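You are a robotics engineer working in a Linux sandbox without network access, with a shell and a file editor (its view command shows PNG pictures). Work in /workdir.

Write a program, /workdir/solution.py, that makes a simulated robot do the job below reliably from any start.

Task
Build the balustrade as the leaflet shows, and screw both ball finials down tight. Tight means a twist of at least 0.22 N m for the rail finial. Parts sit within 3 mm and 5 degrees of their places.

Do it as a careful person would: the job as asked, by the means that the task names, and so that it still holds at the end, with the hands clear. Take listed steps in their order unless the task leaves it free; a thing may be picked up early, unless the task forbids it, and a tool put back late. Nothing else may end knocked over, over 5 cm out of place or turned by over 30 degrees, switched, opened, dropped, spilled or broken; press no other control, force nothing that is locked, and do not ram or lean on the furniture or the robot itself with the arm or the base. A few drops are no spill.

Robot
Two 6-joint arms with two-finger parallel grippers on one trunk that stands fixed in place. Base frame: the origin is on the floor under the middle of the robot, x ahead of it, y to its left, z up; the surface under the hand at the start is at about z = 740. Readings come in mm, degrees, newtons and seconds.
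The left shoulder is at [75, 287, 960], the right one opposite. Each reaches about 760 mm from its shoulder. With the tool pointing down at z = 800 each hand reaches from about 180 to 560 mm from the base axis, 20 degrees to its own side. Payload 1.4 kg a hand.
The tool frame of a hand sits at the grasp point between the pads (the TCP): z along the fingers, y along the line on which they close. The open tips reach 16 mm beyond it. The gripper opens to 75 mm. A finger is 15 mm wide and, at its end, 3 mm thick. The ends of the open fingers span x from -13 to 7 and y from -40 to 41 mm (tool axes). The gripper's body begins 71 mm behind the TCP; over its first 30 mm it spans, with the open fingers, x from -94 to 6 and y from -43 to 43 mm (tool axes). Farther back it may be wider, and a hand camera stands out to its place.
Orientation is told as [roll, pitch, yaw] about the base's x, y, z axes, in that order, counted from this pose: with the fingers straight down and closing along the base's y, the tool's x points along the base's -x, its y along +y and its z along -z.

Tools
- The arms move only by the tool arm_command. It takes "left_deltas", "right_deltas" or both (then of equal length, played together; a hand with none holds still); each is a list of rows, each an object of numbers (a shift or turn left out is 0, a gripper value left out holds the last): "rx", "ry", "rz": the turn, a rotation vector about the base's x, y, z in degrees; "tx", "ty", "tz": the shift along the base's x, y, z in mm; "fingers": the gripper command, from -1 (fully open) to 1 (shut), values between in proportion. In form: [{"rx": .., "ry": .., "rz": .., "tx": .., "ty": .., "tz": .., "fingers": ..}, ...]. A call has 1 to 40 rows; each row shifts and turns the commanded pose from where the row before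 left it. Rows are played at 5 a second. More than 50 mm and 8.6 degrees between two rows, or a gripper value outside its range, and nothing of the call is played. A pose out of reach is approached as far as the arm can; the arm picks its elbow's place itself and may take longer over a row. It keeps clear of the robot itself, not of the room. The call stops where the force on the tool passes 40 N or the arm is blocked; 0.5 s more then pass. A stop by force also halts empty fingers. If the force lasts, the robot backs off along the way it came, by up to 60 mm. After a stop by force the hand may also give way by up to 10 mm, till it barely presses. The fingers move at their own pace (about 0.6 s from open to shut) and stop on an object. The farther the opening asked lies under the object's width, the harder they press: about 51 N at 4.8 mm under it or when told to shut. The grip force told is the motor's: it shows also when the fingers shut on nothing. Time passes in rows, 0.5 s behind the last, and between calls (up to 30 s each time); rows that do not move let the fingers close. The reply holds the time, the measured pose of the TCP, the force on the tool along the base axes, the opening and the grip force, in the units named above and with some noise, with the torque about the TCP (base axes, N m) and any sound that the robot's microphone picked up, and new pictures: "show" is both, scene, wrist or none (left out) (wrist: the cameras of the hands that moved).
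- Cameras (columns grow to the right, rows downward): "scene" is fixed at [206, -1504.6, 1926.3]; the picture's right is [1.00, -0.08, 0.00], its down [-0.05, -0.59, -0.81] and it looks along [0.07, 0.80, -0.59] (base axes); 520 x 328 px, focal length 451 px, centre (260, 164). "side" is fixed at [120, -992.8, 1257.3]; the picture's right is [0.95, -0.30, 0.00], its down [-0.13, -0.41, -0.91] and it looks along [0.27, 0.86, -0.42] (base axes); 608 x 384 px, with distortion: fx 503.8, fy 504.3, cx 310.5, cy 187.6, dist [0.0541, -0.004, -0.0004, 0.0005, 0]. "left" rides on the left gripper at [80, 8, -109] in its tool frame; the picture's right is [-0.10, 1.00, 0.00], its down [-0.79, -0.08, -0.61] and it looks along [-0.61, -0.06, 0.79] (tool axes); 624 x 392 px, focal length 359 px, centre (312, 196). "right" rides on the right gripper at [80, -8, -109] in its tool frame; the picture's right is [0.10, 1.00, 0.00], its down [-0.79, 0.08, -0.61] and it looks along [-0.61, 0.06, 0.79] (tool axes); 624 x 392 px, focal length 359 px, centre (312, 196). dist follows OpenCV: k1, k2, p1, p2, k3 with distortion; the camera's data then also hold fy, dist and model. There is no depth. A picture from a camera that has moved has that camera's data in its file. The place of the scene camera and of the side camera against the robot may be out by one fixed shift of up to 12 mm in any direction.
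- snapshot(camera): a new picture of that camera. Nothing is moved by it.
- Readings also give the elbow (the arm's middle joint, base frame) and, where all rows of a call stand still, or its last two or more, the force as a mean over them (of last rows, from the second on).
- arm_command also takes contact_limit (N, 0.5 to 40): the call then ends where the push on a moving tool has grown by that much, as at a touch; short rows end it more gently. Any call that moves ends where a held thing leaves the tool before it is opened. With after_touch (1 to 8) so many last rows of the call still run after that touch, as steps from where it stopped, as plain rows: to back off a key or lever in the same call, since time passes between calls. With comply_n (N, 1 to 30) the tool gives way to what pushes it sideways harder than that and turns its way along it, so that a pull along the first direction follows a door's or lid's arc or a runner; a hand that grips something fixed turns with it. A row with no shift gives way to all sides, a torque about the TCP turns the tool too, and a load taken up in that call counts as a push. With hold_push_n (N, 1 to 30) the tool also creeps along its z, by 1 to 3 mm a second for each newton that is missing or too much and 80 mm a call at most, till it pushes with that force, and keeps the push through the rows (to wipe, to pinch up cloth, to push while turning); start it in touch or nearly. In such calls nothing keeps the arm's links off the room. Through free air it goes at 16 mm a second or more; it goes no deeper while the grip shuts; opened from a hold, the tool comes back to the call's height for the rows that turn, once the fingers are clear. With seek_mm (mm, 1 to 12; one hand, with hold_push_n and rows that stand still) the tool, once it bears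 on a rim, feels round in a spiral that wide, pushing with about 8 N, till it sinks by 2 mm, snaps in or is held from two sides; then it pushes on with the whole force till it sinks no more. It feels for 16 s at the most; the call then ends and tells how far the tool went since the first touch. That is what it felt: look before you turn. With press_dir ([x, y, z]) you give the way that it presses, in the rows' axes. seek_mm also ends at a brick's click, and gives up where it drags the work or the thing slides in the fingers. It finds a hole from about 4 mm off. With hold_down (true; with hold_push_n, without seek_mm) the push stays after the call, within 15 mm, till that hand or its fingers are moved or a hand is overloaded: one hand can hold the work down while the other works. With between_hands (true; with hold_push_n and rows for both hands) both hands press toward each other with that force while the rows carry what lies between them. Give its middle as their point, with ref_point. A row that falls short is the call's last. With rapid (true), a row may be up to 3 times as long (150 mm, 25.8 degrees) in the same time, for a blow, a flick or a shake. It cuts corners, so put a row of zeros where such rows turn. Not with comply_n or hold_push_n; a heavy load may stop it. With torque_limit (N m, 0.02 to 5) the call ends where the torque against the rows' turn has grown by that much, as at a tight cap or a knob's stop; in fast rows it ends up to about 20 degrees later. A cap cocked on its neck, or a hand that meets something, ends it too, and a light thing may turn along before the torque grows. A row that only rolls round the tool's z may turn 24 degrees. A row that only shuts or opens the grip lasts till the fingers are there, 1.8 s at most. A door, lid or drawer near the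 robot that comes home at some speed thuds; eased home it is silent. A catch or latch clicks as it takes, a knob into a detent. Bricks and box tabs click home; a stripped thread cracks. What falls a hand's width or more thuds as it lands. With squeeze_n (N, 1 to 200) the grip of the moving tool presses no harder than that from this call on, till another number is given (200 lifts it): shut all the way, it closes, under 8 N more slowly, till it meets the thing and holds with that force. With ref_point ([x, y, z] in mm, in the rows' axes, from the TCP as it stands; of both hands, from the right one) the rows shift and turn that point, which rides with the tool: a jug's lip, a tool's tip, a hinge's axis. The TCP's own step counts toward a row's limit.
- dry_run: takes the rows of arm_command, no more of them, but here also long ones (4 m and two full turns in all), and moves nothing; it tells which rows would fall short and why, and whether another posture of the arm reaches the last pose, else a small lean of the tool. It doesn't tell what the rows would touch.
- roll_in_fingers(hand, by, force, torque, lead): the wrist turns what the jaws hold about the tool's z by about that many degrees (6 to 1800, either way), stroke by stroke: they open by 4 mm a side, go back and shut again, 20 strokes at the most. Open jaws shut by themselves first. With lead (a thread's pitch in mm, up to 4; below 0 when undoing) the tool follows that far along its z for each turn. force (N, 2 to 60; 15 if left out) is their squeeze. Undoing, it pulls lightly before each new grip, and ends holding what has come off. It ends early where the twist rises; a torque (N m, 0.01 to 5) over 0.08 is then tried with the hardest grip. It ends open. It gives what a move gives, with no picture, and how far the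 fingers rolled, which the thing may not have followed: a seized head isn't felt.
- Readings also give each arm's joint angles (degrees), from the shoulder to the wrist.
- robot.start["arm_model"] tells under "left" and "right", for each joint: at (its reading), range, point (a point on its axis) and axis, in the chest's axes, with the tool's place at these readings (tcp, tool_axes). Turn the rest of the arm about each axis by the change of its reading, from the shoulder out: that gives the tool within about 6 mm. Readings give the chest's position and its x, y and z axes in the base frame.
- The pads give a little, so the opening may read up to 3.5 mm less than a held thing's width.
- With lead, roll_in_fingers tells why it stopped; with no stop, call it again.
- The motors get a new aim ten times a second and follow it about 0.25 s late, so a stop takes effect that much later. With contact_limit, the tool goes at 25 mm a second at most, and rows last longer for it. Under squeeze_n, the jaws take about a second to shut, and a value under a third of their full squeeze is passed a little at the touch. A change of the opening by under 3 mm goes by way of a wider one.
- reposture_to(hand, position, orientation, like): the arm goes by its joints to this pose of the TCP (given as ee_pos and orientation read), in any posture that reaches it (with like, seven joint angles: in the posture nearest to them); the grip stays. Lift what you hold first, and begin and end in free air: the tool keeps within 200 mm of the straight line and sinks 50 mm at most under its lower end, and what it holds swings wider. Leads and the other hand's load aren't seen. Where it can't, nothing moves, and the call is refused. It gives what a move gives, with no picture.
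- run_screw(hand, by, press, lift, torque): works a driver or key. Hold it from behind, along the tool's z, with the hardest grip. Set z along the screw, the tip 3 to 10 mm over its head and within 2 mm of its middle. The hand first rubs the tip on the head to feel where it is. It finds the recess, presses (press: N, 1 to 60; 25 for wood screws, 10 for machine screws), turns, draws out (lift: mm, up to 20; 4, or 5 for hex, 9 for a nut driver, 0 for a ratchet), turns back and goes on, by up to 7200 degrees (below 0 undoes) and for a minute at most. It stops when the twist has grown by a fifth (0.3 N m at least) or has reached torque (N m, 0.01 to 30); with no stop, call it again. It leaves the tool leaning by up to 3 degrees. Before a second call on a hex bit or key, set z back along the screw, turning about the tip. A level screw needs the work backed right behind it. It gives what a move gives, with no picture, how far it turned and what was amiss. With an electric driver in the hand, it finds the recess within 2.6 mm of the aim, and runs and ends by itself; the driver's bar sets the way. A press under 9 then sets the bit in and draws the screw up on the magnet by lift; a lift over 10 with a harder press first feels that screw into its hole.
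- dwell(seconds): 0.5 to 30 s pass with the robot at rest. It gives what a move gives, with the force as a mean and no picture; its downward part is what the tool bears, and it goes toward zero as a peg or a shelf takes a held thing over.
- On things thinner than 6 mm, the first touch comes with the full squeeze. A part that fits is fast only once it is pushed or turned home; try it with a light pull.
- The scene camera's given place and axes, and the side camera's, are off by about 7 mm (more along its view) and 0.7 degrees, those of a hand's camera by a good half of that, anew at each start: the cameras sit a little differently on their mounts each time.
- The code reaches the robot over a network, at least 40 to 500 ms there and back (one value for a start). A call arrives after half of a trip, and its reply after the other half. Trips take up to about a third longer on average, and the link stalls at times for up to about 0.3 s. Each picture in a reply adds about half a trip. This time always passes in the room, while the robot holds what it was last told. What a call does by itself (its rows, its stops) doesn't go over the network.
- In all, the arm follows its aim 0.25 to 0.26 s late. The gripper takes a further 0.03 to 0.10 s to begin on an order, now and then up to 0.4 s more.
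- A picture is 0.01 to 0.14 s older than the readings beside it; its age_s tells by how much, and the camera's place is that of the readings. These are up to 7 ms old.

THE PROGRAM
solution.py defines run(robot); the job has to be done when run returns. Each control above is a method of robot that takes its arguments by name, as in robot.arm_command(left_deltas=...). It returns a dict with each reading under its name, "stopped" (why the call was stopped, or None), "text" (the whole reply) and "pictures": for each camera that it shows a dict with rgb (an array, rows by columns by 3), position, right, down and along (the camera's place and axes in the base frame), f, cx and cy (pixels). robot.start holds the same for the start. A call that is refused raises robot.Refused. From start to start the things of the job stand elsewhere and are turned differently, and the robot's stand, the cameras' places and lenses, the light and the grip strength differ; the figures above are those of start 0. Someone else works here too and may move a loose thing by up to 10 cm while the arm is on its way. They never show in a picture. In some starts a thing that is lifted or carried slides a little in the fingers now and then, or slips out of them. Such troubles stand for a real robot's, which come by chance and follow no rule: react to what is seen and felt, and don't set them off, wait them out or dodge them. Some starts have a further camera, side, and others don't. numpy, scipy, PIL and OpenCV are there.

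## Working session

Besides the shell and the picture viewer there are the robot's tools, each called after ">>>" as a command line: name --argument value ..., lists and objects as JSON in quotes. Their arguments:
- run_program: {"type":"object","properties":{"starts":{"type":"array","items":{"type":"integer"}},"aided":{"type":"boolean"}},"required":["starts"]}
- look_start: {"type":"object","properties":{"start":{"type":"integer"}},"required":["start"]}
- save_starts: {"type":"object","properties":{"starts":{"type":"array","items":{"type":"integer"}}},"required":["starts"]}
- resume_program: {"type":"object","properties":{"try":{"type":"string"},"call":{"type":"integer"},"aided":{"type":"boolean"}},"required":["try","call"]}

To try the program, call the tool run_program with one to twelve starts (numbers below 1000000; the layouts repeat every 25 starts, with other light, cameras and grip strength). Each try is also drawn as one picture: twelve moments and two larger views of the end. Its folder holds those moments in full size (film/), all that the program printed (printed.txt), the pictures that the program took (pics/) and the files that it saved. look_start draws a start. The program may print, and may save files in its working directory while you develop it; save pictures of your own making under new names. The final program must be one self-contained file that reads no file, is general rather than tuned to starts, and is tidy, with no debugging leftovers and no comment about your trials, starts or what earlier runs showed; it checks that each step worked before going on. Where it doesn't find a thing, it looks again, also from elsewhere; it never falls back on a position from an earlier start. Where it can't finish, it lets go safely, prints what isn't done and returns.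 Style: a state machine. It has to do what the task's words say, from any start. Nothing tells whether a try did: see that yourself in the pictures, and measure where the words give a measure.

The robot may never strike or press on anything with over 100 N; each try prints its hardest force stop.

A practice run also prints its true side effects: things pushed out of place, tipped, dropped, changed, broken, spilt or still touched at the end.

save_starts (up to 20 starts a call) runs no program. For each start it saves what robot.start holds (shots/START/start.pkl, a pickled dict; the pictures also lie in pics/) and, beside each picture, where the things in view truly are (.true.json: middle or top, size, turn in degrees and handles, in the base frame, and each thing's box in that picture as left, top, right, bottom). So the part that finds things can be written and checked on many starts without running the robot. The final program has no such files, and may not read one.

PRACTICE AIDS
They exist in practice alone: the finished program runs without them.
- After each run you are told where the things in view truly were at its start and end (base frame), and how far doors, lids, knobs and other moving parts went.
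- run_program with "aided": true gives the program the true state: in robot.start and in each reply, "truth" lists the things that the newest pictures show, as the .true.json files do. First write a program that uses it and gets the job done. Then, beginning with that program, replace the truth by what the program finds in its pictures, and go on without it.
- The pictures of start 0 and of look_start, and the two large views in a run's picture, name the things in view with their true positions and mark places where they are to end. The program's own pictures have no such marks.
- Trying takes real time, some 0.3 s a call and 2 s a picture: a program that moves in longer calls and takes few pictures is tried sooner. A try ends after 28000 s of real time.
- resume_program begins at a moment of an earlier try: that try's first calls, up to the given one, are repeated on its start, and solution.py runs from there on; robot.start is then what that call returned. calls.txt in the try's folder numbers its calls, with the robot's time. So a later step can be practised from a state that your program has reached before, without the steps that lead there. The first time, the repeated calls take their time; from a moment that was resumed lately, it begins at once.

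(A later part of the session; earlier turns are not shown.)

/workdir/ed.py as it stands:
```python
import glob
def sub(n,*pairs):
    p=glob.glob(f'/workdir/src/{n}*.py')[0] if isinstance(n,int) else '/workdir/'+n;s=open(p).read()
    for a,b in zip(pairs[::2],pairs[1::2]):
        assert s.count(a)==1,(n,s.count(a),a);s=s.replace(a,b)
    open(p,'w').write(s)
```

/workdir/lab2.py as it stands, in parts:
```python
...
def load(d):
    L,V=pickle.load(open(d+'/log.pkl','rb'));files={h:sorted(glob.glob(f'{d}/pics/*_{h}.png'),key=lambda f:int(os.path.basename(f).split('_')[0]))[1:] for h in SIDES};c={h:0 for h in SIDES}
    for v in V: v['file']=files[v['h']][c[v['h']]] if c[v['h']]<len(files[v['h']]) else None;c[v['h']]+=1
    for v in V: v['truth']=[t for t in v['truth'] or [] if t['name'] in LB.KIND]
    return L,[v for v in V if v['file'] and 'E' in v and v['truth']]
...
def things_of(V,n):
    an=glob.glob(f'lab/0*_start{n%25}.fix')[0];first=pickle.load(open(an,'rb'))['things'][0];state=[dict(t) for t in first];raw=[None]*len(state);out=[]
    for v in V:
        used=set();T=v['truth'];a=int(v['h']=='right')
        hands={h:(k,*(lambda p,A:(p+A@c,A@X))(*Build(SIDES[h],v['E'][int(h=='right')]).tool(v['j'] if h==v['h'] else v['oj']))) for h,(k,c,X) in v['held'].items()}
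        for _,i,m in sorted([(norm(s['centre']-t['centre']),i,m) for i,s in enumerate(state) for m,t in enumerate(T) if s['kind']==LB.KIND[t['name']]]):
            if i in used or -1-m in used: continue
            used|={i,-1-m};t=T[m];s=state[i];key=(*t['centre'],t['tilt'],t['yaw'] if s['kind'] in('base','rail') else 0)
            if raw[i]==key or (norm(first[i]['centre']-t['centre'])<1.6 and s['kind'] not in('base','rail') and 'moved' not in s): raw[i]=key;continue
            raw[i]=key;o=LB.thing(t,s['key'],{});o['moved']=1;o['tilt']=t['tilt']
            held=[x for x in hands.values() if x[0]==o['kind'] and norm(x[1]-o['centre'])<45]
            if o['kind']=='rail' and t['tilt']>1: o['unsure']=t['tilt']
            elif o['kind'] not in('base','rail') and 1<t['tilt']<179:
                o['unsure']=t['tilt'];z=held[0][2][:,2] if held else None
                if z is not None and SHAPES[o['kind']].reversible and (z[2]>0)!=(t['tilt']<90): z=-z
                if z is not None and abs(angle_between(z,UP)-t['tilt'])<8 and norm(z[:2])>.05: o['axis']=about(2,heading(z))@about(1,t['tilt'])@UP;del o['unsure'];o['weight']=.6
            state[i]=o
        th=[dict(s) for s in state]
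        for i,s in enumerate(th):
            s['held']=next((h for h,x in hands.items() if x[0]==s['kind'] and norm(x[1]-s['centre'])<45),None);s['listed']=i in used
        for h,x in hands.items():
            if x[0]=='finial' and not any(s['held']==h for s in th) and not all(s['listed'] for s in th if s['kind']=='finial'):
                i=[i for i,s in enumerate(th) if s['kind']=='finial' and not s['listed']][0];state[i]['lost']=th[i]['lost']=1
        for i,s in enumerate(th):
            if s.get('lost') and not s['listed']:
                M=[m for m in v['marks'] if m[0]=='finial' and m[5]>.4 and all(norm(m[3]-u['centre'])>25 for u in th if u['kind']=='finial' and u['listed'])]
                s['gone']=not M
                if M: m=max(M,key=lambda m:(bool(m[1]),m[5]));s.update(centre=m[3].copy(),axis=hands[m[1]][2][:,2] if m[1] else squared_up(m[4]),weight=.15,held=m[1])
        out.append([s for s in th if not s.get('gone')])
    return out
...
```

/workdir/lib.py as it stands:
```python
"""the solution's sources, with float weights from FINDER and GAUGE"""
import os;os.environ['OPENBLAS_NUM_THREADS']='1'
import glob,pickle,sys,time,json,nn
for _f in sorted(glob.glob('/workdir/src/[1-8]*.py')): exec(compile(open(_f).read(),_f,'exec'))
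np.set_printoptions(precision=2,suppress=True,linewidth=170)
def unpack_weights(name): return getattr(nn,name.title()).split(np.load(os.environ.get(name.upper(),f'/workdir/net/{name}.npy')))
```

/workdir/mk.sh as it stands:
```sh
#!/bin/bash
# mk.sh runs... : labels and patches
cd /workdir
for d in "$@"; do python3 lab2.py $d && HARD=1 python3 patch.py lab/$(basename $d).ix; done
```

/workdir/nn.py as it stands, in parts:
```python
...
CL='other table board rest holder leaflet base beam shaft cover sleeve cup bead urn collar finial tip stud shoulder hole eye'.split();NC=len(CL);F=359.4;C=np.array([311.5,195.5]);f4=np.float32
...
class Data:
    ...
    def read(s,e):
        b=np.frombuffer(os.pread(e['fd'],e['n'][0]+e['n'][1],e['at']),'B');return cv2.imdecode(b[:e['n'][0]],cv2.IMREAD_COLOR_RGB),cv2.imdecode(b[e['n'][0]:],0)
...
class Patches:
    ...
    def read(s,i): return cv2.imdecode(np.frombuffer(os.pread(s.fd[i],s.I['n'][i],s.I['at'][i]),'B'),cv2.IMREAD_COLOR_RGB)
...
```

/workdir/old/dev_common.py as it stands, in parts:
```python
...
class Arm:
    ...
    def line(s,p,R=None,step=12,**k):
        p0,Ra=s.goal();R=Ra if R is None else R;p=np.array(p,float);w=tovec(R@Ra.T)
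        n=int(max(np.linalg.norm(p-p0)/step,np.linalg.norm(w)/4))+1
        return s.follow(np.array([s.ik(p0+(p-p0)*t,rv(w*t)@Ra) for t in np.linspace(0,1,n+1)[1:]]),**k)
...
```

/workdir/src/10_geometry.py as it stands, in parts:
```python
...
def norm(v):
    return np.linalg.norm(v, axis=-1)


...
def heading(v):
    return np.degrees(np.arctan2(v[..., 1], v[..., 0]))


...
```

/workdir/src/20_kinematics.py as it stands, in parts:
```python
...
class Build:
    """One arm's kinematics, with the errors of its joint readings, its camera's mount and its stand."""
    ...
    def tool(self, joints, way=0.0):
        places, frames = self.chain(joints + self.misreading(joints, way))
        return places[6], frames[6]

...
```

```bash
cd /workdir && grep -n "def thing" -A16 label.py && cat patch.py && cat train.py && cat runs/027_start3{75,83,89}/dev.txt | cut -c1-300; df -h . | tail -1; du -sh lab
```

```text
90:def thing(t,key,axes):
91-    k=KIND[t['name']];p=np.array(t['centre'],float);o=dict(kind=k,centre=p,key=key)
92-    if k=='base': o['axes']=about(2,t['yaw']);p[2]=844.5
93-    elif k=='rail':
94-        A=about(2,t['yaw']);o['axes']=A@about(1,t['tilt']*axes.get('rail',1)) if t['tilt']>1 else A
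95-    elif t['tilt']<3 or t['tilt']>177:
96-        o['axis']=UP*(1 if t['tilt']<3 else -1);h=PROF[k][-1][1]
97-        for z in(740,755):
98-            if abs(p[2]-h-z)<.7: p[2]=z+h
99-    else:
100-        a=axes.get(tuple(t['centre']),0)
101-        if abs(t['tilt']-90)<2: a=t['yaw']-90
102-        o['axis']=about(2,a)@about(1,t['tilt'])@UP;o['weight']=.3
103-    return o
104-def static_world(d,n):
105-    Fu,ax=pickle.load(open(f'lab/furn{n%25}.pkl','rb'));x=Fu['right'];bj=45 if x[2]>25 else 0;Fu['bench']=np.r_[(Fu['left'][:2]+x[:2])/2,bj];return Fu,ax
106-def views_things(d,ax):
"""patch.py files.ix : cuts the gauge's patches; with HARD=1 the finder's false candidates serve as negatives"""
from nn import *
unit=lambda v:v/np.linalg.norm(v)
K=np.array([[F,0,C[0]],[0,F,C[1]],[0,0,1]])
def cut(im,ray,up,ang,n=112,half=25.5,nearest=False):
    z=unit(ray);x=unit(np.cross(-up+[1e-4,0,0],z));A=np.c_[x,np.cross(z,x),z];k=1 if nearest or ang*F<1.3*half else 2;s=ang/half/k;c=(n*k-1)/2;H=K@A@[[s,0,-c*s],[0,s,-c*s],[0,0,1]]
    if nearest: return cv2.warpPerspective(im,np.array([[.5,0,-.25],[0,.5,-.25],[0,0,1]])@H,(n,n),flags=cv2.WARP_INVERSE_MAP|cv2.INTER_NEAREST),A
    p=cv2.warpPerspective(im,H,(n*k,n*k),flags=cv2.WARP_INVERSE_MAP|cv2.INTER_LINEAR);return cv2.resize(p,(n,n),interpolation=cv2.INTER_AREA),A
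FULL=np.array([1]*9+[1.7,1.6,1.8,2.2,1.9,1.7,1.8,.8,.7,1.2,1.6,1.6])
if __name__=='__main__':
  if 'HARD' in os.environ: import lib;eye=lib.Eye()
  for f in sys.argv[1:]:
    D=Data([f]);r=np.random.default_rng(0);P=[];o=open(f[:-2]+'pb.tmp','wb')
    def put(p,kind,axis,weight,often,doubt,size,pic,row):
        b=cv2.imencode('.jpg',p[...,::-1],[cv2.IMWRITE_JPEG_QUALITY,95])[1].tobytes();P.append((kind,axis,weight,often,doubt,size,o.tell(),len(b),pic,row));o.write(b)
    for n,e in enumerate(D.I):
        im,ids=D.read(e);T=e['T'].astype(float);d=np.linalg.norm(T[:,1:4],axis=1);ang=SPAN[T[:,0].astype(int)]/d
        for k,t in enumerate(T):
            if t[3]<20 or (abs(t[1:3]/t[3]*F)>C+.2*ang[k]*F).any() or d[k]>900 or t[7]==0: continue
            m,A=cut(ids,t[1:4],e['up'],ang[k],32,12,True);sure,maybe=[(m==32+k+b).sum()/144/FULL[int(t[0])] for b in(0,128)]
            if t[0]>18: el=abs(t[1:4]@e['up'])/d[k];sure,maybe=np.array([sure,maybe])/max(el,.25)*((m[14:18,14:18]&127)==32+k).any()
            if sure+.6*maybe<.3: continue
            put(cut(im,t[1:4],e['up'],ang[k])[0],t[0],t[4:7]@A,t[7],min(1,280/d[k])**1.5*(3 if odd(t,e['up']) else 1)*(e['focus'][k] if 'focus' in e else 1),.3*(sure<.2),ang[k]*F,n,k)
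        cand=[(unit(np.r_[r.uniform(-1,1,2)*C,F]),np.exp(r.uniform(2.2,4))/F,.3)]
        yy,xx=np.nonzero((ids>=6)&(ids<9))
        if len(yy): i=r.integers(len(yy));cand.append((unit(np.r_[2*xx[i]-C[0],2*yy[i]-C[1],F]),np.exp(r.uniform(2.2,4))/F,.6))
        if 'HARD' in os.environ: cand+=[(ray,a,1.5) for ray,a in eye.candidates(lib.View(None,im,F,None,None))]
        for ray,a,often in cand:
            off=np.linalg.norm(T[:,1:4]/d[:,None]-ray,axis=1)
            if ((off<1.05*np.maximum(ang,a))).any() or any(np.linalg.norm(unit(g[:3])-ray)<g[3]/np.linalg.norm(g[:3]) for g in e.get('vague',[])): continue
            put(cut(im,ray,e['up'],a)[0],0,(0,0,1),0,often,e.get('loose',0),a*F,n,-1)
    o.close();os.replace(f[:-2]+'pb.tmp',f[:-2]+'pb');np.save(f[:-2]+'px.npy',np.array(P,PATCH));os.close(D.I[0]['fd'])
"""train.py Finder|Gauge out minutes lr [from] ; env DATA (globs), BOOST (dict), PROCS, QUANT (step as share of a layer's spread)"""
from nn import *
import multiprocessing as mp,collections
N=globals()[sys.argv[1]];out,mins,lr=sys.argv[2],float(sys.argv[3]),float(sys.argv[4]);Q=float(os.environ.get('QUANT',0));SIZE=N.size();split=N.split
D=N.data(sorted(f[:-3] for g in os.environ.get('DATA','lab/*.ix').split() for f in glob.glob(g)));print(len(D.I),'items',SIZE,'weights',flush=True)
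sh=np.frombuffer(mp.RawArray('f',4*SIZE),f4).reshape(4,SIZE);V,M,S,EMA=sh;steps=mp.RawValue('i',0);lock=mp.Lock()
if len(sys.argv)>5: V[:]=np.load(sys.argv[5])
else: N.init(V)
EMA[:]=V;t0=time.time()
def ortho(A):
    T=A.shape[0]<A.shape[1];A=(A.T if T else A)/(np.linalg.norm(A)+1e-12)
    for _ in range(5): B=A.T@A;A=3.4445*A+A@(-4.775*B+2.0315*B@B)
    return A.T if T else A
def quantised(v):
    v=v.copy()
    for k,(w,b) in split(v).items(): s=w.std()*Q*(.15 if k in('stem','out') else .5 if len(w)==1 else 1);w[:]=np.round(w/s)*s
    return v
def work(n):
    os.nice(10);r=np.random.default_rng([n,int(t0)]);W=V.copy();net=N(W);st=collections.defaultdict(lambda:np.zeros(2));last=time.time();U=np.zeros(SIZE,f4);gn=None
    while (t:=(time.time()-t0)/60/mins)<1:
        W[:]=quantised(V) if Q else V;net.refresh();net.g[:]=0;net.batch(D,r,t,st);g=net.g;a=float(np.linalg.norm(g));gn=gn or a
        if not np.isfinite(a): continue
        g/=max(a/1.5,gn);gn=.98*gn+.02*min(a,3*gn)
        with lock:
            steps.value+=1;k=steps.value;M[:]=.9*M+.1*g;S[:]=.99*S+.01*g*g
        rate=lr*min(k/100,(1-t)+.005);U[:]=.9*M+.1*g;A=split(U/(np.sqrt(S/(1-.99**k))+1e-9));P=split(V)
        for key,(w,b) in split(U).items():
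            b[:]=.5*A[key][1]
            if key=='out': w[:]=.25*A[key][0]
            else: w[:]=ortho(w.reshape(-1,w.shape[2])).reshape(w.shape)*(.2*max(w.shape[0]*w.shape[1],w.shape[2])**.5)+.04*P[key][0]
        with lock: V[:]-=rate*U;EMA[:]+=.01*(V-EMA)
        if n==0 and time.time()-last>max(59,mins*4-2):
            last=time.time();print('%.0f min step %d'%(t*mins,k),*('%s %.4f'%(a,b[0]/b[1]) for a,b in st.items()),flush=True);st.clear();np.save(out,V if Q else EMA)
ps=[mp.get_context('fork').Process(target=work,args=(n,)) for n in range(int(os.environ.get('PROCS',2)))]
[p.start() for p in ps];[p.join() for p in ps];np.save(out,V if Q else EMA);print('done',steps.value)
200/86 rod L55 [454. 360. 837.] t0 REST e [1.3 0.7 0.6] gap 10.7 load [19.3  0.  18. ] e [ 0.6  2.3 -2.3] seen ['no', 0] rel  lies [400. 220. 761.] ([398.0, 215.0, 761.0], 90, 20.0)
286/127 rod L60 [460. 301. 838.] t0 REST e [2.9 1.9 0.7] gap 10.7 load [-24.3   0.   -8.3] e [ 2.2  2.1 -3.3] seen ['no', 0] rel  lies [400. 240. 761.] ([414.0, 234.0, 769.0], 96, 168.0)
407/182 rod R65 [463. 242. 838.] t0 REST e [-0.6  1.6  0.7] gap 10.7 load [-10.4   0.   -0.2] e [1.  1.6 1.1] seen ['no', 'no'] rel  lies [ 360. -320.  761.] ([366.0, -326.0, 761.0], 90, -37.0)
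407/182 no rod
407/182 no rod
220/86 rod L60 [614. 251. 837.] t0 REST e [ 0.5 -0.9 -0.1] gap 11.0 load [-23.3   0.   -7.5] e [-0.   0.8 -0.6] seen ['no', 0] rel  lies [540. 360. 761.] ([559.0, 363.0, 761.0], 90, 12.0)
328/132 rod L60 [621. 311. 836.] t0 REST e [ 1.2  0.7 -0.6] gap 11.0 load [0.9 0.1 6.9] e [ 0.1  0.3 -1. ] seen ['no', 0] rel  lies [400. 260. 761.] ([401.0, 259.0, 761.0], 90, 15.0)
426/175 rod L60 [626. 371. 836.] t0 REST e [ 0.4 -0.3 -0.5] gap 10.6 load [-25.5  -0.   -9.2] e [ 0.1  0.3 -1.2] seen ['no', 0] rel  lies [460. 260. 761.] ([460.0, 261.0, 761.0], 90, 167.0)
431/177 no rod
431/177 no rod
207/86 rod L60 [243. 557. 837.] t0 REST e [-0.3  1.4  0.1] gap 10.9 load [-10.   0.   3.] e [2.5 1.2 1. ] seen ['no', 'no'] rel  lies [240. 460. 761.] ([235.0, 463.0, 761.0], 90, -157.0)
321/131 rod L-40 [290. 518. 838.] t0 REST e [ 2.6 -0.6  0.4] gap 10.5 load [-9.6  0.  26. ] e [ 0.3 -1.7  1.4] seen [0, 0] rel  lies [560. 100. 761.] ([561.0, 102.0, 761.0], 90, 55.0)
327/133 no rod
327/133 no rod
327/133 no rod
/dev/vda        252G   14G   69G  17% /
1.9G	lab
```

```bash
cd /workdir && cat > /tmp/c.py <<'EOF'
import sys;sys.path.insert(0,'/workdir')
from lab2 import *
for d in sorted(glob.glob('runs/027_start*'))[:8]:
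    L,V=load(d);o=[]
    for v in V:
        hands={h:(k,*(lambda p,A:(p+A@c,A@X))(*Build(SIDES[h],v['E'][int(h=='right')]).tool(v['j'] if h==v['h'] else v['oj']))) for h,(k,c,X) in v['held'].items()}
        for h,(k,p,A) in hands.items():
            for t in v['truth']:
                if 'plain' in t['name'] and norm(p-t['centre'])<30 and 60<t['tilt']<120: o.append((t['tilt'],round((heading(A[:,2])-t['yaw'])%180)))
    print(d,o)
EOF
python3 /tmp/c.py
```

```text
runs/027_start375 [(89, 89), (89, 89), (90, 90), (90, 90), (90, 90), (90, 90), (90, 90), (90, 90), (90, 90), (90, 90), (90, 90)]
runs/027_start376 [(90, 90), (90, 90), (90, 90), (90, 90), (90, 90), (90, 90), (90, 89), (90, 90), (90, 90), (90, 89), (89, 92), (89, 93)]
runs/027_start377 [(90, 90), (90, 90), (90, 90), (90, 91), (90, 90)]
runs/027_start378 [(90, 90), (89, 90), (89, 90), (89, 90), (90, 91), (90, 91), (90, 90)]
runs/027_start380 [(90, 86), (89, 85), (89, 89), (90, 89), (90, 90), (90, 90), (90, 90), (90, 90), (90, 90), (90, 90), (90, 90), (90, 90)]
runs/027_start382 [(89, 91), (89, 91), (90, 92), (90, 93), (90, 93), (90, 93), (90, 93), (90, 93), (90, 93), (90, 93), (89, 88), (89, 88)]
runs/027_start383 [(90, 90), (90, 90), (90, 91), (90, 90), (90, 89)]
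runs/027_start387 [(90, 89), (90, 89), (91, 89), (91, 89), (91, 89), (91, 89), (89, 95), (89, 95), (89, 95), (89, 95)]
```

```bash
cd /workdir && python3 - <<'EOF'
from ed import sub
sub('lab2.py',"""            elif o['kind'] not in('base','rail') and 1<t['tilt']<179:""","""            elif o['kind']=='rod' and abs(t['tilt']-90)<.6: o['weight']=.9
            elif o['kind'] not in('base','rail') and 1<t['tilt']<179:""")
EOF
(time ./mk.sh runs/027_start* runs/026_start333 runs/026_start358) > mk1.log 2>&1 &
(time ./mk.sh $(ls -d runs/026_start* | grep -v -e 333 -e 358)) > mk2.log 2>&1 &
grep -n "class Gauge" -A62 nn.py; grep -n "^def odd" -A3 nn.py; cat ev2.py; sleep 200; cat mk1.log mk2.log
```

```text
134:class Gauge(Net):
135-    SH={'stem':(9,6,32),'a':(9,32,32),'down1':(1,128,48),'b1':(9,48,48),'b2':(9,48,48),'down2':(1,192,64),'c1':(9,64,64),'c2':(9,64,64),'down3':(1,256,48),'gather':(1,432,128),'d1':(1,128,128),'d2':(1,128,128),'out':(1,128,32)}
136-    def forward(s,x):
137-        b=s.res('b',s.conv('down1',s2d(s.conv('a',s.conv('stem',x,relu=False)))));c=s.res('c',s.conv('down2',s2d(b),relu=False))
138-        return s.conv('out',s.res('d',s.conv('gather',s2d(s.conv('down3',s2d(c)),3),relu=False)),relu=False)[:,0,0]
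139-    def backward(s,g):
140-        c=s.bres('c',d2s(s.back('down3',d2s(s.back('gather',s.bres('d',s.back('out',g[:,None,None]))),3))));b=s.bres('b',d2s(s.back('down2',c)));s.back('stem',s.back('a',d2s(s.back('down1',b))),False)
141-    data=Patches
142-    def batch(s,D,r,t,st):
143-        for _ in range(4+int(6*t)):
144-            X,P,off,ls,v=D.crops(r,16);o=s.forward(X);n=np.arange(16);k=np.maximum(P['kind']-8,0);z=o[:,:13];p=np.exp(z-z.max(1,keepdims=True));p/=p.sum(1,keepdims=True)
145-            S=np.zeros_like(p);S[:,0]=P['doubt'];S[n,k]=1;S[k==0,7]=P['doubt'][k==0];q=(p+1e-9)*S;u=q.sum(1);q/=u[:,None];G=np.zeros_like(o);G[:,:13]=.8*(p-.998*q-.002/13);w=(k>0)*q[n,k]*P['weight']
146-            e=o[:,13:15]*.2-off;m=np.sqrt((e*e).sum(1)+.012**2);sg=.05*np.exp(np.clip(o[:,15],-2,3));G[:,13:15]=e/m[:,None]*.8*np.clip(.04/sg,.1,1.5)[:,None]**.5;G[:,15]=.12*np.clip(2-m/sg*1.5,-6,2)
147-            G[:,16]=.35*np.clip((o[:,16]*.2-ls)/.02,-1,1);G[:,13:17]*=w[:,None];w=(k>0)*q[n,k]
148-            a=o[:,17:23]*.5-v[:,IJ[0]]*v[:,IJ[1]];an=np.linalg.norm(a,axis=1);G[:,17:23]=.9*a/np.hypot(an,.04)[:,None]*w[:,None]
149-            a=o[:,23:26]*.5-v;G[:,23:26]=.5*a/np.sqrt((a*a).sum(1,keepdims=True)+.2)*(w*np.isin(P['kind'],(10,12,14,19),invert=True))[:,None]
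150-            s.backward(G);w=w*(P['doubt']==0);W=w.sum();st['ce']+=-np.log(u).sum(),16;st['hit']+=w@(p.argmax(1)==k),W;st['off']+=w@np.linalg.norm(e,axis=1),W;st['scale']+=w@abs(o[:,16]*.2-ls),W;st['axis']+=w@an,W
65:def odd(t,up): return t[0]<17 and abs(t[4:7]@up-(1 if t[0]<16 else np.sign(t[4:7]@up)))>.03
66-class Data:
67-    def __init__(s,files):
68-        s.I=[];inst=[];w=[]
"""ev2.py files.ix : detection by role and kind"""
from lib import *
import collections
D=nn.Data(sys.argv[1:]);eye=Eye();r=np.random.default_rng(0);st=collections.defaultdict(list);fp=collections.Counter();step=int(os.environ.get('STEP',1));N=0;bad=[]
for e in D.I[::step]:
    im,ids=D.read(e);T=e['T'].astype(float);d=norm(T[:,1:4]);v=View(None,im,359.4,None,None);K=[nn.CL[int(k)] for k in T[:,0]];N+=1
    vis=[i for i in range(len(T)) if v.shows(T[i,1:4],5) and 50<d[i]<450];S=eye.read(v,e['up'],[(unit(T[i,1:4]+r.normal(0,1.5,3)),SPANS[K[i]]/d[i]) for i in vis])
    for i in vis:
        full=(SPANS[K[i]]/d[i]*180)**2*nn_FULL[K[i]] if 0 else None
        a=(ids==32+i).sum()+.5*(ids==160+i).sum()
        if a<.5*(SPANS[K[i]]/d[i]*180)**2*(.5 if K[i] in('hole','eye','tip','stud') else 1) or d[i]>330 or T[i,7]==0: continue
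        m=[s for s in S if s.kind==K[i] and norm(np.cross(T[i,1:4],s.ray))<8 and s.quality>.4];role=e['role'][i]
        key=(role if role!='moved' else 'still',K[i] if role in('own','helped','seated') else 'part' if K[i] in ROUND_KINDS else K[i])
        st[key].append((norm(np.cross(T[i,1:4],m[0].ray)),m[0].distance/d[i]-1,m[0].blur*SPANS[K[i]]) if m else (np.nan,)*3)
    for s in S:
        if s.quality>.5 and s.distance<600 and not any(K[i]==s.kind and norm(np.cross(T[i,1:4],s.ray))<12 for i in range(len(T))): fp[s.kind]+=1;bad.append((e['file'],e['call'],s))
for k in sorted(st):
    a=np.array(st[k]);ok=np.isfinite(a[:,0]);b=a[ok] if ok.any() else a;print('%-7s %-8s n %4d found %.2f  off %.1f p90 %.1f  dist%% %+.1f sd %.1f blur %.1f'%(*k,len(a),ok.mean(),np.median(b[:,0]),np.percentile(b[:,0],90),100*np.mean(b[:,1]),100*np.std(b[:,1]),np.median(b[:,2])))
print(N,'false',dict(fp));pickle.dump([(f,c,s.kind,s.ray,s.distance,s.quality) for f,c,s in bad],open('/tmp/bad.pkl','wb'))
runs/027_start375 74 gauge [-0.3 -0.4 -0.1 -0.   0.   0.1] per view [0.25 0.33 0.17 0.08 0.07 0.07]
runs/027_start376 81 gauge [-0.2 -0.4 -0.   0.  -0.  -0. ] per view [0.15 0.19 0.11 0.05 0.05 0.06]
runs/027_start377 68 gauge [-0.1 -0.  -0.1  0.  -0.  -0. ] per view [0.2  0.26 0.15 0.05 0.06 0.08]
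runs/027_start378 76 gauge [-0.   0.3 -0.1  0.  -0.  -0. ] per view [0.29 0.19 0.15 0.05 0.06 0.08]
runs/027_start380 81 gauge [-0.8  0.6 -0.   0.  -0.1  0.1] per view [0.17 0.15 0.12 0.05 0.05 0.1 ]
runs/027_start382 75 gauge [-0.3  0.4 -0.2 -0.  -0.1 -0. ] per view [0.24 0.15 0.12 0.05 0.08 0.09]
runs/027_start383 69 gauge [-0.1 -0.1 -0.1 -0.  -0.   0. ] per view [0.19 0.18 0.13 0.04 0.05 0.08]
runs/027_start387 85 gauge [-0.7  0.8 -0.1  0.  -0.   0.1] per view [0.18 0.27 0.14 0.05 0.05 0.07]
runs/027_start389 55 gauge [ 1.3  0.1 -0.3  0.  -0.   0.3] per view [0.19 0.18 0.16 0.05 0.05 0.08]
runs/027_start392 103 gauge [-0.1  0.7 -0.2 -0.  -0.  -0. ] per view [0.17 0.21 0.12 0.07 0.05 0.07]
runs/027_start396 81 gauge [ 0.3 -1.2 -0.3 -0.  -0.1  0. ] per view [0.18 0.27 0.12 0.04 0.05 0.08]
runs/027_start408 75 gauge [-0.  -0.1 -0.2  0.  -0.   0. ] per view [0.26 0.2  0.11 0.05 0.06 0.09]
runs/026_start333 176 gauge [-0.   0.1  0.1 -0.   0.   0. ] per view [0.19 0.24 0.1  0.05 0.04 0.07]
runs/026_start358 168 gauge [-0.2  0.   0.1 -0.  -0.   0. ] per view [0.21 0.31 0.18 0.06 0.05 0.07]

real	2m16.872s
user	2m7.552s
sys	0m7.297s
runs/026_start329 109 gauge [-0.6 -0.   0.   0.   0.   0.1] per view [0.2  0.28 0.12 0.06 0.05 0.07]
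runs/026_start331 103 gauge [-0.3  0.3  0.   0.   0.  -0.1] per view [0.24 0.22 0.16 0.05 0.05 0.06]
runs/026_start334 117 gauge [-0.3  0.2 -0.   0.   0.1  0.1] per view [0.17 0.25 0.11 0.04 0.05 0.07]
runs/026_start335 125 gauge [ 0.3  0.2 -0.1  0.  -0.   0. ] per view [0.2  0.28 0.12 0.04 0.04 0.07]
runs/026_start336 110 gauge [-0.1 -0.2 -0.1  0.  -0.   0. ] per view [0.24 0.23 0.11 0.05 0.05 0.07]
runs/026_start339 152 gauge [ 0.4  0.3 -0.2  0.  -0.   0.2] per view [0.21 0.23 0.11 0.05 0.05 0.07]
runs/026_start341 118 gauge [-0.2 -0.7  0.  -0.   0.   0. ] per view [0.22 0.23 0.12 0.05 0.05 0.08]
runs/026_start344 121 gauge [-0.3  0.2  0.4 -0.   0.1 -0. ] per view [0.24 0.24 0.12 0.05 0.04 0.08]
runs/026_start346 144 gauge [ 0.2 -0.8 -0.1  0.   0.   0. ] per view [0.29 0.3  0.12 0.05 0.05 0.08]
runs/026_start371 151 gauge [-0.1 -0.7 -0.2 -0.  -0.1  0. ] per view [0.3  0.37 0.17 0.05 0.06 0.09]

real	2m22.498s
user	2m13.321s
sys	0m6.416s
```

```bash
cd /workdir && sed -n 60,133p nn.py; cat pv.py | head -20
```

```text
    return cv2.LUT(im,lut.astype(f4)[None])
NOISE=np.random.default_rng(0).standard_normal(4*10**5,f4)
IJ=[0,1,2,0,0,1],[0,1,2,1,2,2]
def boosts(f):
    b=[v for k,v in eval(os.environ.get('BOOST','{}')).items() if k in f];return float(np.prod(b))
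def odd(t,up): return t[0]<17 and abs(t[4:7]@up-(1 if t[0]<16 else np.sign(t[4:7]@up)))>.03
class Data:
    def __init__(s,files):
        s.I=[];inst=[];w=[]
        for f in files:
            fd=os.open(f[:-2]+'bin',os.O_RDONLY);bo=boosts(f)
            for e in pickle.load(open(f,'rb')):
                e['fd']=fd;e['boost']=bo;T=e['T'];n=len(s.I);s.I.append(e)
                for k in np.flatnonzero(e['area']>4):
                    inst.append((n,k));w.append(bo*min(e['area'][k],400)**.5*(2.5 if odd(T[k],e['up']) else 1)*(1.5 if T[k,0] in(17,19,20) else 1)*(e['focus'][k] if 'focus' in e else 1))
        s.inst=np.array(inst);s.cw=np.cumsum(w)/np.sum(w);b=[e['boost'] for e in s.I];s.pw=np.cumsum(b)/np.sum(b)
    def read(s,e):
        b=np.frombuffer(os.pread(e['fd'],e['n'][0]+e['n'][1],e['at']),'B');return cv2.imdecode(b[:e['n'][0]],cv2.IMREAD_COLOR_RGB),cv2.imdecode(b[e['n'][0]:],0)
    def crop(s,r,n):
        if r.random()<.7:
            i,k=s.inst[np.searchsorted(s.cw,r.random())];e=s.I[i];u=np.clip(e['T'][k,1:3]/max(e['T'][k,3],1)*F,-C+30,C-30)
        else: e=s.I[np.searchsorted(s.pw,r.random())];u=r.uniform(-1,1,2)*(C-60)
        im,ids=s.read(e);sc=np.exp(np.clip(r.normal(0,.13),-.3,.3));a=r.uniform(-np.pi,np.pi) if r.random()<.1 else r.normal(0,.25)
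        Q=np.array([[np.cos(a),-np.sin(a)],[np.sin(a),np.cos(a)]])*[r.choice([-1,1]),1];s0=2*u/(1+np.sqrt(1+u@u/F**2))+r.uniform(-.3,.3,2)*n/sc;s0=np.clip(s0,-np.array([295,210])+n/2,np.array([295,210])-n/2)
        def src(g):
            A=(Q/sc).astype(f4);x=g[None]*A[0,0]+(g*A[1,0]+f4(s0[0]))[:,None];y=g[None]*A[0,1]+(g*A[1,1]+f4(s0[1]))[:,None];k=1/np.maximum(1-(x*x+y*y)*f4(.25/F**2),f4(.05));return x*k+f4(C[0]),y*k+f4(C[1])
        g=np.arange(n,dtype=f4)-f4((n-1)/2);im=cv2.remap(im,*src(g),cv2.INTER_LINEAR);g=g[::4]+f4(1.5);x,y=src(g);lab=cv2.remap(ids,x/2-f4(.25),y/2-f4(.25),cv2.INTER_NEAREST)
        T=e['T'].astype(float);D=np.linalg.norm(T[:,1:4],axis=1);d=T[:,1:4]/D[:,None];m=2*F/(1.0001+d[:,2])
        Y=np.c_[T[:,0],(d[:,:2]*m[:,None]-s0)@Q.T*sc,np.log(m*sc/D*SPAN[T[:,0].astype(int)]/24),e['area']*sc*sc/4]
        return encode(spoil(im,r)),lab,Y.astype(f4),g,e.get('loose',0.)
# the finder's classes: other table board rest holder leaflet frame part tip stud shoulder hole eye
MERGE=np.array([0,1,2,3,4,5,6,6,6]+[7]*7+[8,9,10,11,12,13]);NF=13;SET=np.zeros((2,14,NF),f4)
for k in range(NF): SET[:,k,k]=1;SET[1,k,0]=1 if k<6 else .5
SET[:,NF,:6]=1
class Finder(Net):
    SH={'stem':(9,24,32),'a1':(9,32,32),'a2':(9,32,32),'down1':(1,128,48),'b1':(9,48,48),'b2':(9,48,48),'down2':(1,192,48),'c1':(9,48,48),'c2':(9,48,48),'d1':(9,48,48),'d2':(9,48,48),
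     'up2':(1,48,192),'e1':(9,48,48),'e2':(9,48,48),'up1':(1,48,128),'f1':(9,32,32),'f2':(9,32,32),'out':(1,32,16)}
    def forward(s,x):
        a=s.res('a',s.conv('stem',x,relu=False));b=s.res('b',s.conv('down1',s2d(a),relu=False));c=s.res('d',s.res('c',s.conv('down2',s2d(b),relu=False)),2)
        e=s.res('e',b+d2s(s.conv('up2',c,relu=False)));return s.conv('out',s.res('f',a+d2s(s.conv('up1',e,relu=False))),relu=False)
    def backward(s,g):
        f=s.bres('f',s.back('out',g));e=s.bres('e',s.back('up1',s2d(f)));c=s.bres('c',s.bres('d',s.back('up2',s2d(e))))
        b=s.bres('b',e+d2s(s.back('down2',c)));s.back('stem',s.bres('a',f+d2s(s.back('down1',b))),False)
    data=staticmethod(lambda names:Data([n+'.ix' for n in names]))
    def batch(s,D,r,t,st):
        px=0
        while px<(12+12*t)*176**2:
            n=int(r.choice([144,176,256],p=[.55,.33,.12]));px+=n*n;X,lab,Y,g,loose=D.crop(r,n);o=s.forward(X).reshape(-1,16);w=n//4
            lab=lab.ravel();maybe=lab>>7;k=(lab&127).astype(int);I=np.flatnonzero(k>=32);y=Y[k[I]-32];k[I]=y[:,0];k=MERGE[k]
            z=o[:,:NF];p=np.exp(z-z.max(1,keepdims=True));p/=(p@np.ones(NF,f4))[:,None];S=SET[maybe,k]
            if loose: S[(k<6)|(k==NF),7]=loose
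            q=(p+1e-9)*S;u=q@np.ones(NF,f4);q/=u[:,None];wc=np.where(k==6,f4(1.5),f4(1));size=np.maximum(np.maximum(y[:,-1],np.bincount(lab[I]&127,minlength=128)[lab[I]&127]),6);wc[I]=np.clip(25/size**.5,1.2,5)
            G=np.zeros_like(o);G[:,:NF]=(p-q)*(wc*f4(.008))[:,None];st['ce']+=-(np.log(u)*wc).sum(),w*w
            if len(I):
                v=o[I,NF:];wr=np.where(maybe[I],q[I,k[I]],1)*.25/size**.8;R=24*np.exp(y[:,3:4]);e=(16*v[:,:2]+np.c_[g[I%w],g[I//w]]-y[:,1:3])/R;m=np.sqrt((e*e).sum(1,keepdims=True)+.01)
                G[I,NF:]=np.c_[2.5*e/m*np.sqrt(16/R),1.2*np.clip((v[:,2]-y[:,3])/.15,-1,1)]*wr[:,None];wr=wr*(maybe[I]==0);W=wr.sum()
                st['off']+=wr@np.linalg.norm(e,axis=1),W;st['scale']+=wr@abs(v[:,2]-y[:,3]),W;st['hit']+=wr@(p[I].argmax(1)==k[I]),W
            s.backward(G.reshape(1,w,w,16))
# the gauge: patches of 112 px in which the thing's span is 25.5 px; crops of 48 px in which it is 17 px
PATCH=np.dtype([('kind','i1'),('axis','f4',3),('weight','f4'),('often','f4'),('doubt','f4'),('size','f4'),('at','i8'),('n','i4'),('pic','i4'),('row','i2')])
class Patches:
    def __init__(s,names):
        P=[np.load(n+'.px.npy') for n in names];s.fd=np.concatenate([np.full(len(p),os.open(n+'.pb',os.O_RDONLY)) for n,p in zip(names,P)]);w=np.concatenate([p['often']*boosts(n) for n,p in zip(names,P)]).astype(float);s.I=np.concatenate(P)
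        k=s.I['kind'];tot=np.bincount(k,w);w/=np.sqrt(tot[k]);w[k==0]*=.2*w[k>0].sum()/w[k==0].sum();s.cw=np.cumsum(w)/w.sum()
    def read(s,i): return cv2.imdecode(np.frombuffer(os.pread(s.fd[i],s.I['n'][i],s.I['at'][i]),'B'),cv2.IMREAD_COLOR_RGB)
    def crops(s,r,n):
        I=np.searchsorted(s.cw,r.random(n));P=s.I[I];far=r.random(n)<.4;off=r.normal(size=(n,2))*np.where(far,.24,.06)[:,None];ls=np.clip(r.normal(size=n)*np.where(far,.2,.05),-.4,.5);X=[]
        a=np.where(r.random(n)<.3,r.uniform(-np.pi,np.pi,n),r.normal(0,.12,n));Q=np.stack([np.cos(a),-np.sin(a),np.sin(a),np.cos(a)],1).reshape(n,2,2);Q[:,:,0]*=r.choice([-1,1],n)[:,None]
        for i,q,o,l in zip(I,Q,off,ls):
            A=q.T*1.5*np.exp(-l);im=cv2.warpAffine(s.read(i),np.c_[A,55.5-A@(23.5+17*o)],(48,48),flags=cv2.WARP_INVERSE_MAP|cv2.INTER_LINEAR,borderMode=cv2.BORDER_REFLECT)
            if r.random()<.12:
                c=r.normal(size=2);c=23.5+c/np.linalg.norm(c)*r.uniform(8,26);d=c-23.5;d=d/np.linalg.norm(d)*60;t=d[::-1]*[1,-1];cv2.fillConvexPoly(im,(8*np.array([c,c+d*r.uniform(0,1)+t,c+d*2,c+d*r.uniform(0,1)-t])).astype('i'),(r.uniform(15,55)*np.array([1.08,1,.92])*(r.random()<.75)).tolist(),cv2.LINE_AA,3)
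            X.append(spoil(im,r))
        v=P['axis'].copy();v[:,:2]=(Q@v[:,:2,None])[...,0];return encode(np.vstack(X),2).reshape(n,24,24,6),P,off,ls,v
"""pv.py glob seed : odd patches with their labelled axes; and counts"""
from nn import *
names=sorted(f[:-3] for f in glob.glob(sys.argv[1]));D=Patches(names);r=np.random.default_rng(int(sys.argv[2]) if len(sys.argv)>2 else 0);rows=[]
edges=[-1,-.9,-.7,-.4,0,.4,.7,.9,1.01]
for k in (9,11,13,14,15): I=np.flatnonzero((D.I['kind']==k)&(D.I['size']>22));print(CL[k],np.histogram(D.I['axis'][I,2],edges)[0])
for k in (9,11,13,13,13,14,15,15):
    a=D.I['axis'];J=np.flatnonzero((D.I['kind']==k)&(D.I['size']>25)&((abs(a[:,0])>.1)|(a[:,1]>0)|(a[:,2]>.1)));J=r.permutation(J)[:12];row=np.zeros((96,96*12,3),'B')
    for n,j in enumerate(J):
        p=D.read(j)[8:104,8:104].copy();v=D.I['axis'][j];cv2.line(p,(14,14),(int(14+13*v[0]),int(14+13*v[1])),(255,0,0) if v[2]<0 else (0,90,255),2);cv2.circle(p,(14,14),2,(0,255,0),-1);row[:,96*n:96*n+96]=p
    rows.append(row)
cv2.imwrite('v/t.png',np.vstack(rows)[...,::-1])
```

```bash
cd /workdir && ls -la net; cat net/*.q; for f in net/*.log; do echo $f; head -1 $f; tail -3 $f; done 2>/dev/null | tail -40; cat > /tmp/c.py <<'EOF'
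import sys;sys.path.insert(0,'/workdir')
from nn import *
names=sorted(f[:-3] for f in glob.glob('lab/027*.ix'));D=Patches(names);r=np.random.default_rng(0);a=D.I['axis'];print(CL[16])
J=np.flatnonzero((D.I['kind']==16)&(D.I['size']>12)&((abs(a[:,0])>.2)|(a[:,1]*a[:,2]<0)));print(len(J));J=r.permutation(J)[:72];im=np.zeros((96*6,96*12,3),'B')
for n,j in enumerate(J):
    p=D.read(j)[8:104,8:104].copy();v=a[j];cv2.line(p,(14,14),(int(14+13*v[0]),int(14+13*v[1])),(255,0,0) if v[2]<0 else (0,90,255),2);cv2.circle(p,(14,14),2,(0,255,0),-1);p[47:49,47:49]=(255,0,255);im[n//12*96:,n%12*96:][:96,:96]=p
cv2.imwrite('v/t.png',im[...,::-1])
EOF
python3 /tmp/c.py
```

```text
total 15772
drwxr-xr-x  2 agent agent    4096 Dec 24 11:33 .
drwxr-xr-x 11 agent agent    4096 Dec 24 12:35 ..
-rw-r--r--  1 agent agent  967616 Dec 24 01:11 f1.npy
-rw-r--r--  1 agent agent     960 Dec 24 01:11 f1.txt
-rw-r--r--  1 agent agent     961 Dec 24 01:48 f2.log
-rw-r--r--  1 agent agent  967616 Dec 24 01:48 f2.npy
-rw-r--r--  1 agent agent     964 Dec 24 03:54 f3.log
-rw-r--r--  1 agent agent  967616 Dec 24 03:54 f3.npy
-rw-r--r--  1 agent agent     961 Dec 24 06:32 f4.log
-rw-r--r--  1 agent agent  967616 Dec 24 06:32 f4.npy
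-rw-r--r--  1 agent agent     970 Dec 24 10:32 f5.log
-rw-r--r--  1 agent agent  967616 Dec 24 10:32 f5.npy
lrwxrwxrwx  1 agent agent       6 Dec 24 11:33 finder.npy -> f5.npy
-rw-r--r--  1 agent agent       5 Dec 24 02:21 finder.q
-rw-r--r--  1 agent agent  999680 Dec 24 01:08 g1.npy
-rw-r--r--  1 agent agent    1140 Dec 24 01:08 g1.txt
-rw-r--r--  1 agent agent    1149 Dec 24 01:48 g2.log
-rw-r--r--  1 agent agent  999680 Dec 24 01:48 g2.npy
-rw-r--r--  1 agent agent    1153 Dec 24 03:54 g3.log
-rw-r--r--  1 agent agent  999680 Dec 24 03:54 g3.npy
-rw-r--r--  1 agent agent    1145 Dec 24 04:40 g4.log
-rw-r--r--  1 agent agent  999680 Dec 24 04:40 g4.npy
-rw-r--r--  1 agent agent    1155 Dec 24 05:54 g5.log
-rw-r--r--  1 agent agent  999680 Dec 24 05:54 g5.npy
-rw-r--r--  1 agent agent    1154 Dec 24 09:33 g6.log
-rw-r--r--  1 agent agent  999680 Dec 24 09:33 g6.npy
-rw-r--r--  1 agent agent    1163 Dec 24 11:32 g7.log
-rw-r--r--  1 agent agent  999680 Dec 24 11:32 g7.npy
lrwxrwxrwx  1 agent agent       6 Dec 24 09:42 gauge.npy -> g6.npy
-rw-r--r--  1 agent agent       5 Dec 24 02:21 gauge.q
-rw-r--r--  1 agent agent 1397056 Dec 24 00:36 r1.npy
-rw-r--r--  1 agent agent    1874 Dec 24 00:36 r1.txt
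-rw-r--r--  1 agent agent 1397056 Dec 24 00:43 x1.npy
-rw-r--r--  1 agent agent 1397056 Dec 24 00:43 x2.npy
0.05
0.04
net/f4.log
5666 items 241872 weights
32 min step 7281 ce 0.1655 off 0.2283 scale 0.1479 hit 0.8773
35 min step 7665 ce 0.1619 off 0.2245 scale 0.1444 hit 0.8812
done 7741
net/f5.log
12098 items 241872 weights
46 min step 11709 ce 0.1558 off 0.2176 scale 0.1418 hit 0.8908
50 min step 12451 ce 0.1550 off 0.2171 scale 0.1412 hit 0.8896
done 12561
net/g2.log
31712 items 249888 weights
28 min step 12351 ce 0.1064 hit 0.9802 off 0.0525 scale 0.0432 axis 0.1351
30 min step 13004 ce 0.1008 hit 0.9823 off 0.0521 scale 0.0422 axis 0.1328
done 13158
net/g3.log
41858 items 249888 weights
32 min step 16529 ce 0.1177 hit 0.9759 off 0.0605 scale 0.0458 axis 0.1385
35 min step 17354 ce 0.1145 hit 0.9770 off 0.0599 scale 0.0457 axis 0.1357
done 17539
net/g4.log
50387 items 249888 weights
32 min step 9683 ce 0.1315 hit 0.9724 off 0.0630 scale 0.0466 axis 0.1444
35 min step 10378 ce 0.1235 hit 0.9749 off 0.0615 scale 0.0457 axis 0.1407
done 10517
net/g5.log
60452 items 249888 weights
37 min step 16929 ce 0.1226 hit 0.9738 off 0.0607 scale 0.0445 axis 0.1350
40 min step 17605 ce 0.1178 hit 0.9762 off 0.0595 scale 0.0437 axis 0.1312
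done 17709
net/g6.log
95729 items 249888 weights
26 min step 23855 ce 0.1334 hit 0.9709 off 0.0623 scale 0.0443 axis 0.1457
28 min step 25043 ce 0.1327 hit 0.9712 off 0.0615 scale 0.0437 axis 0.1418
done 25405
net/g7.log
114440 items 249888 weights
102 min step 50285 ce 0.1251 hit 0.9734 off 0.0595 scale 0.0410 axis 0.1348
110 min step 53232 ce 0.1205 hit 0.9746 off 0.0585 scale 0.0402 axis 0.1310
done 53419
tip
1190
```

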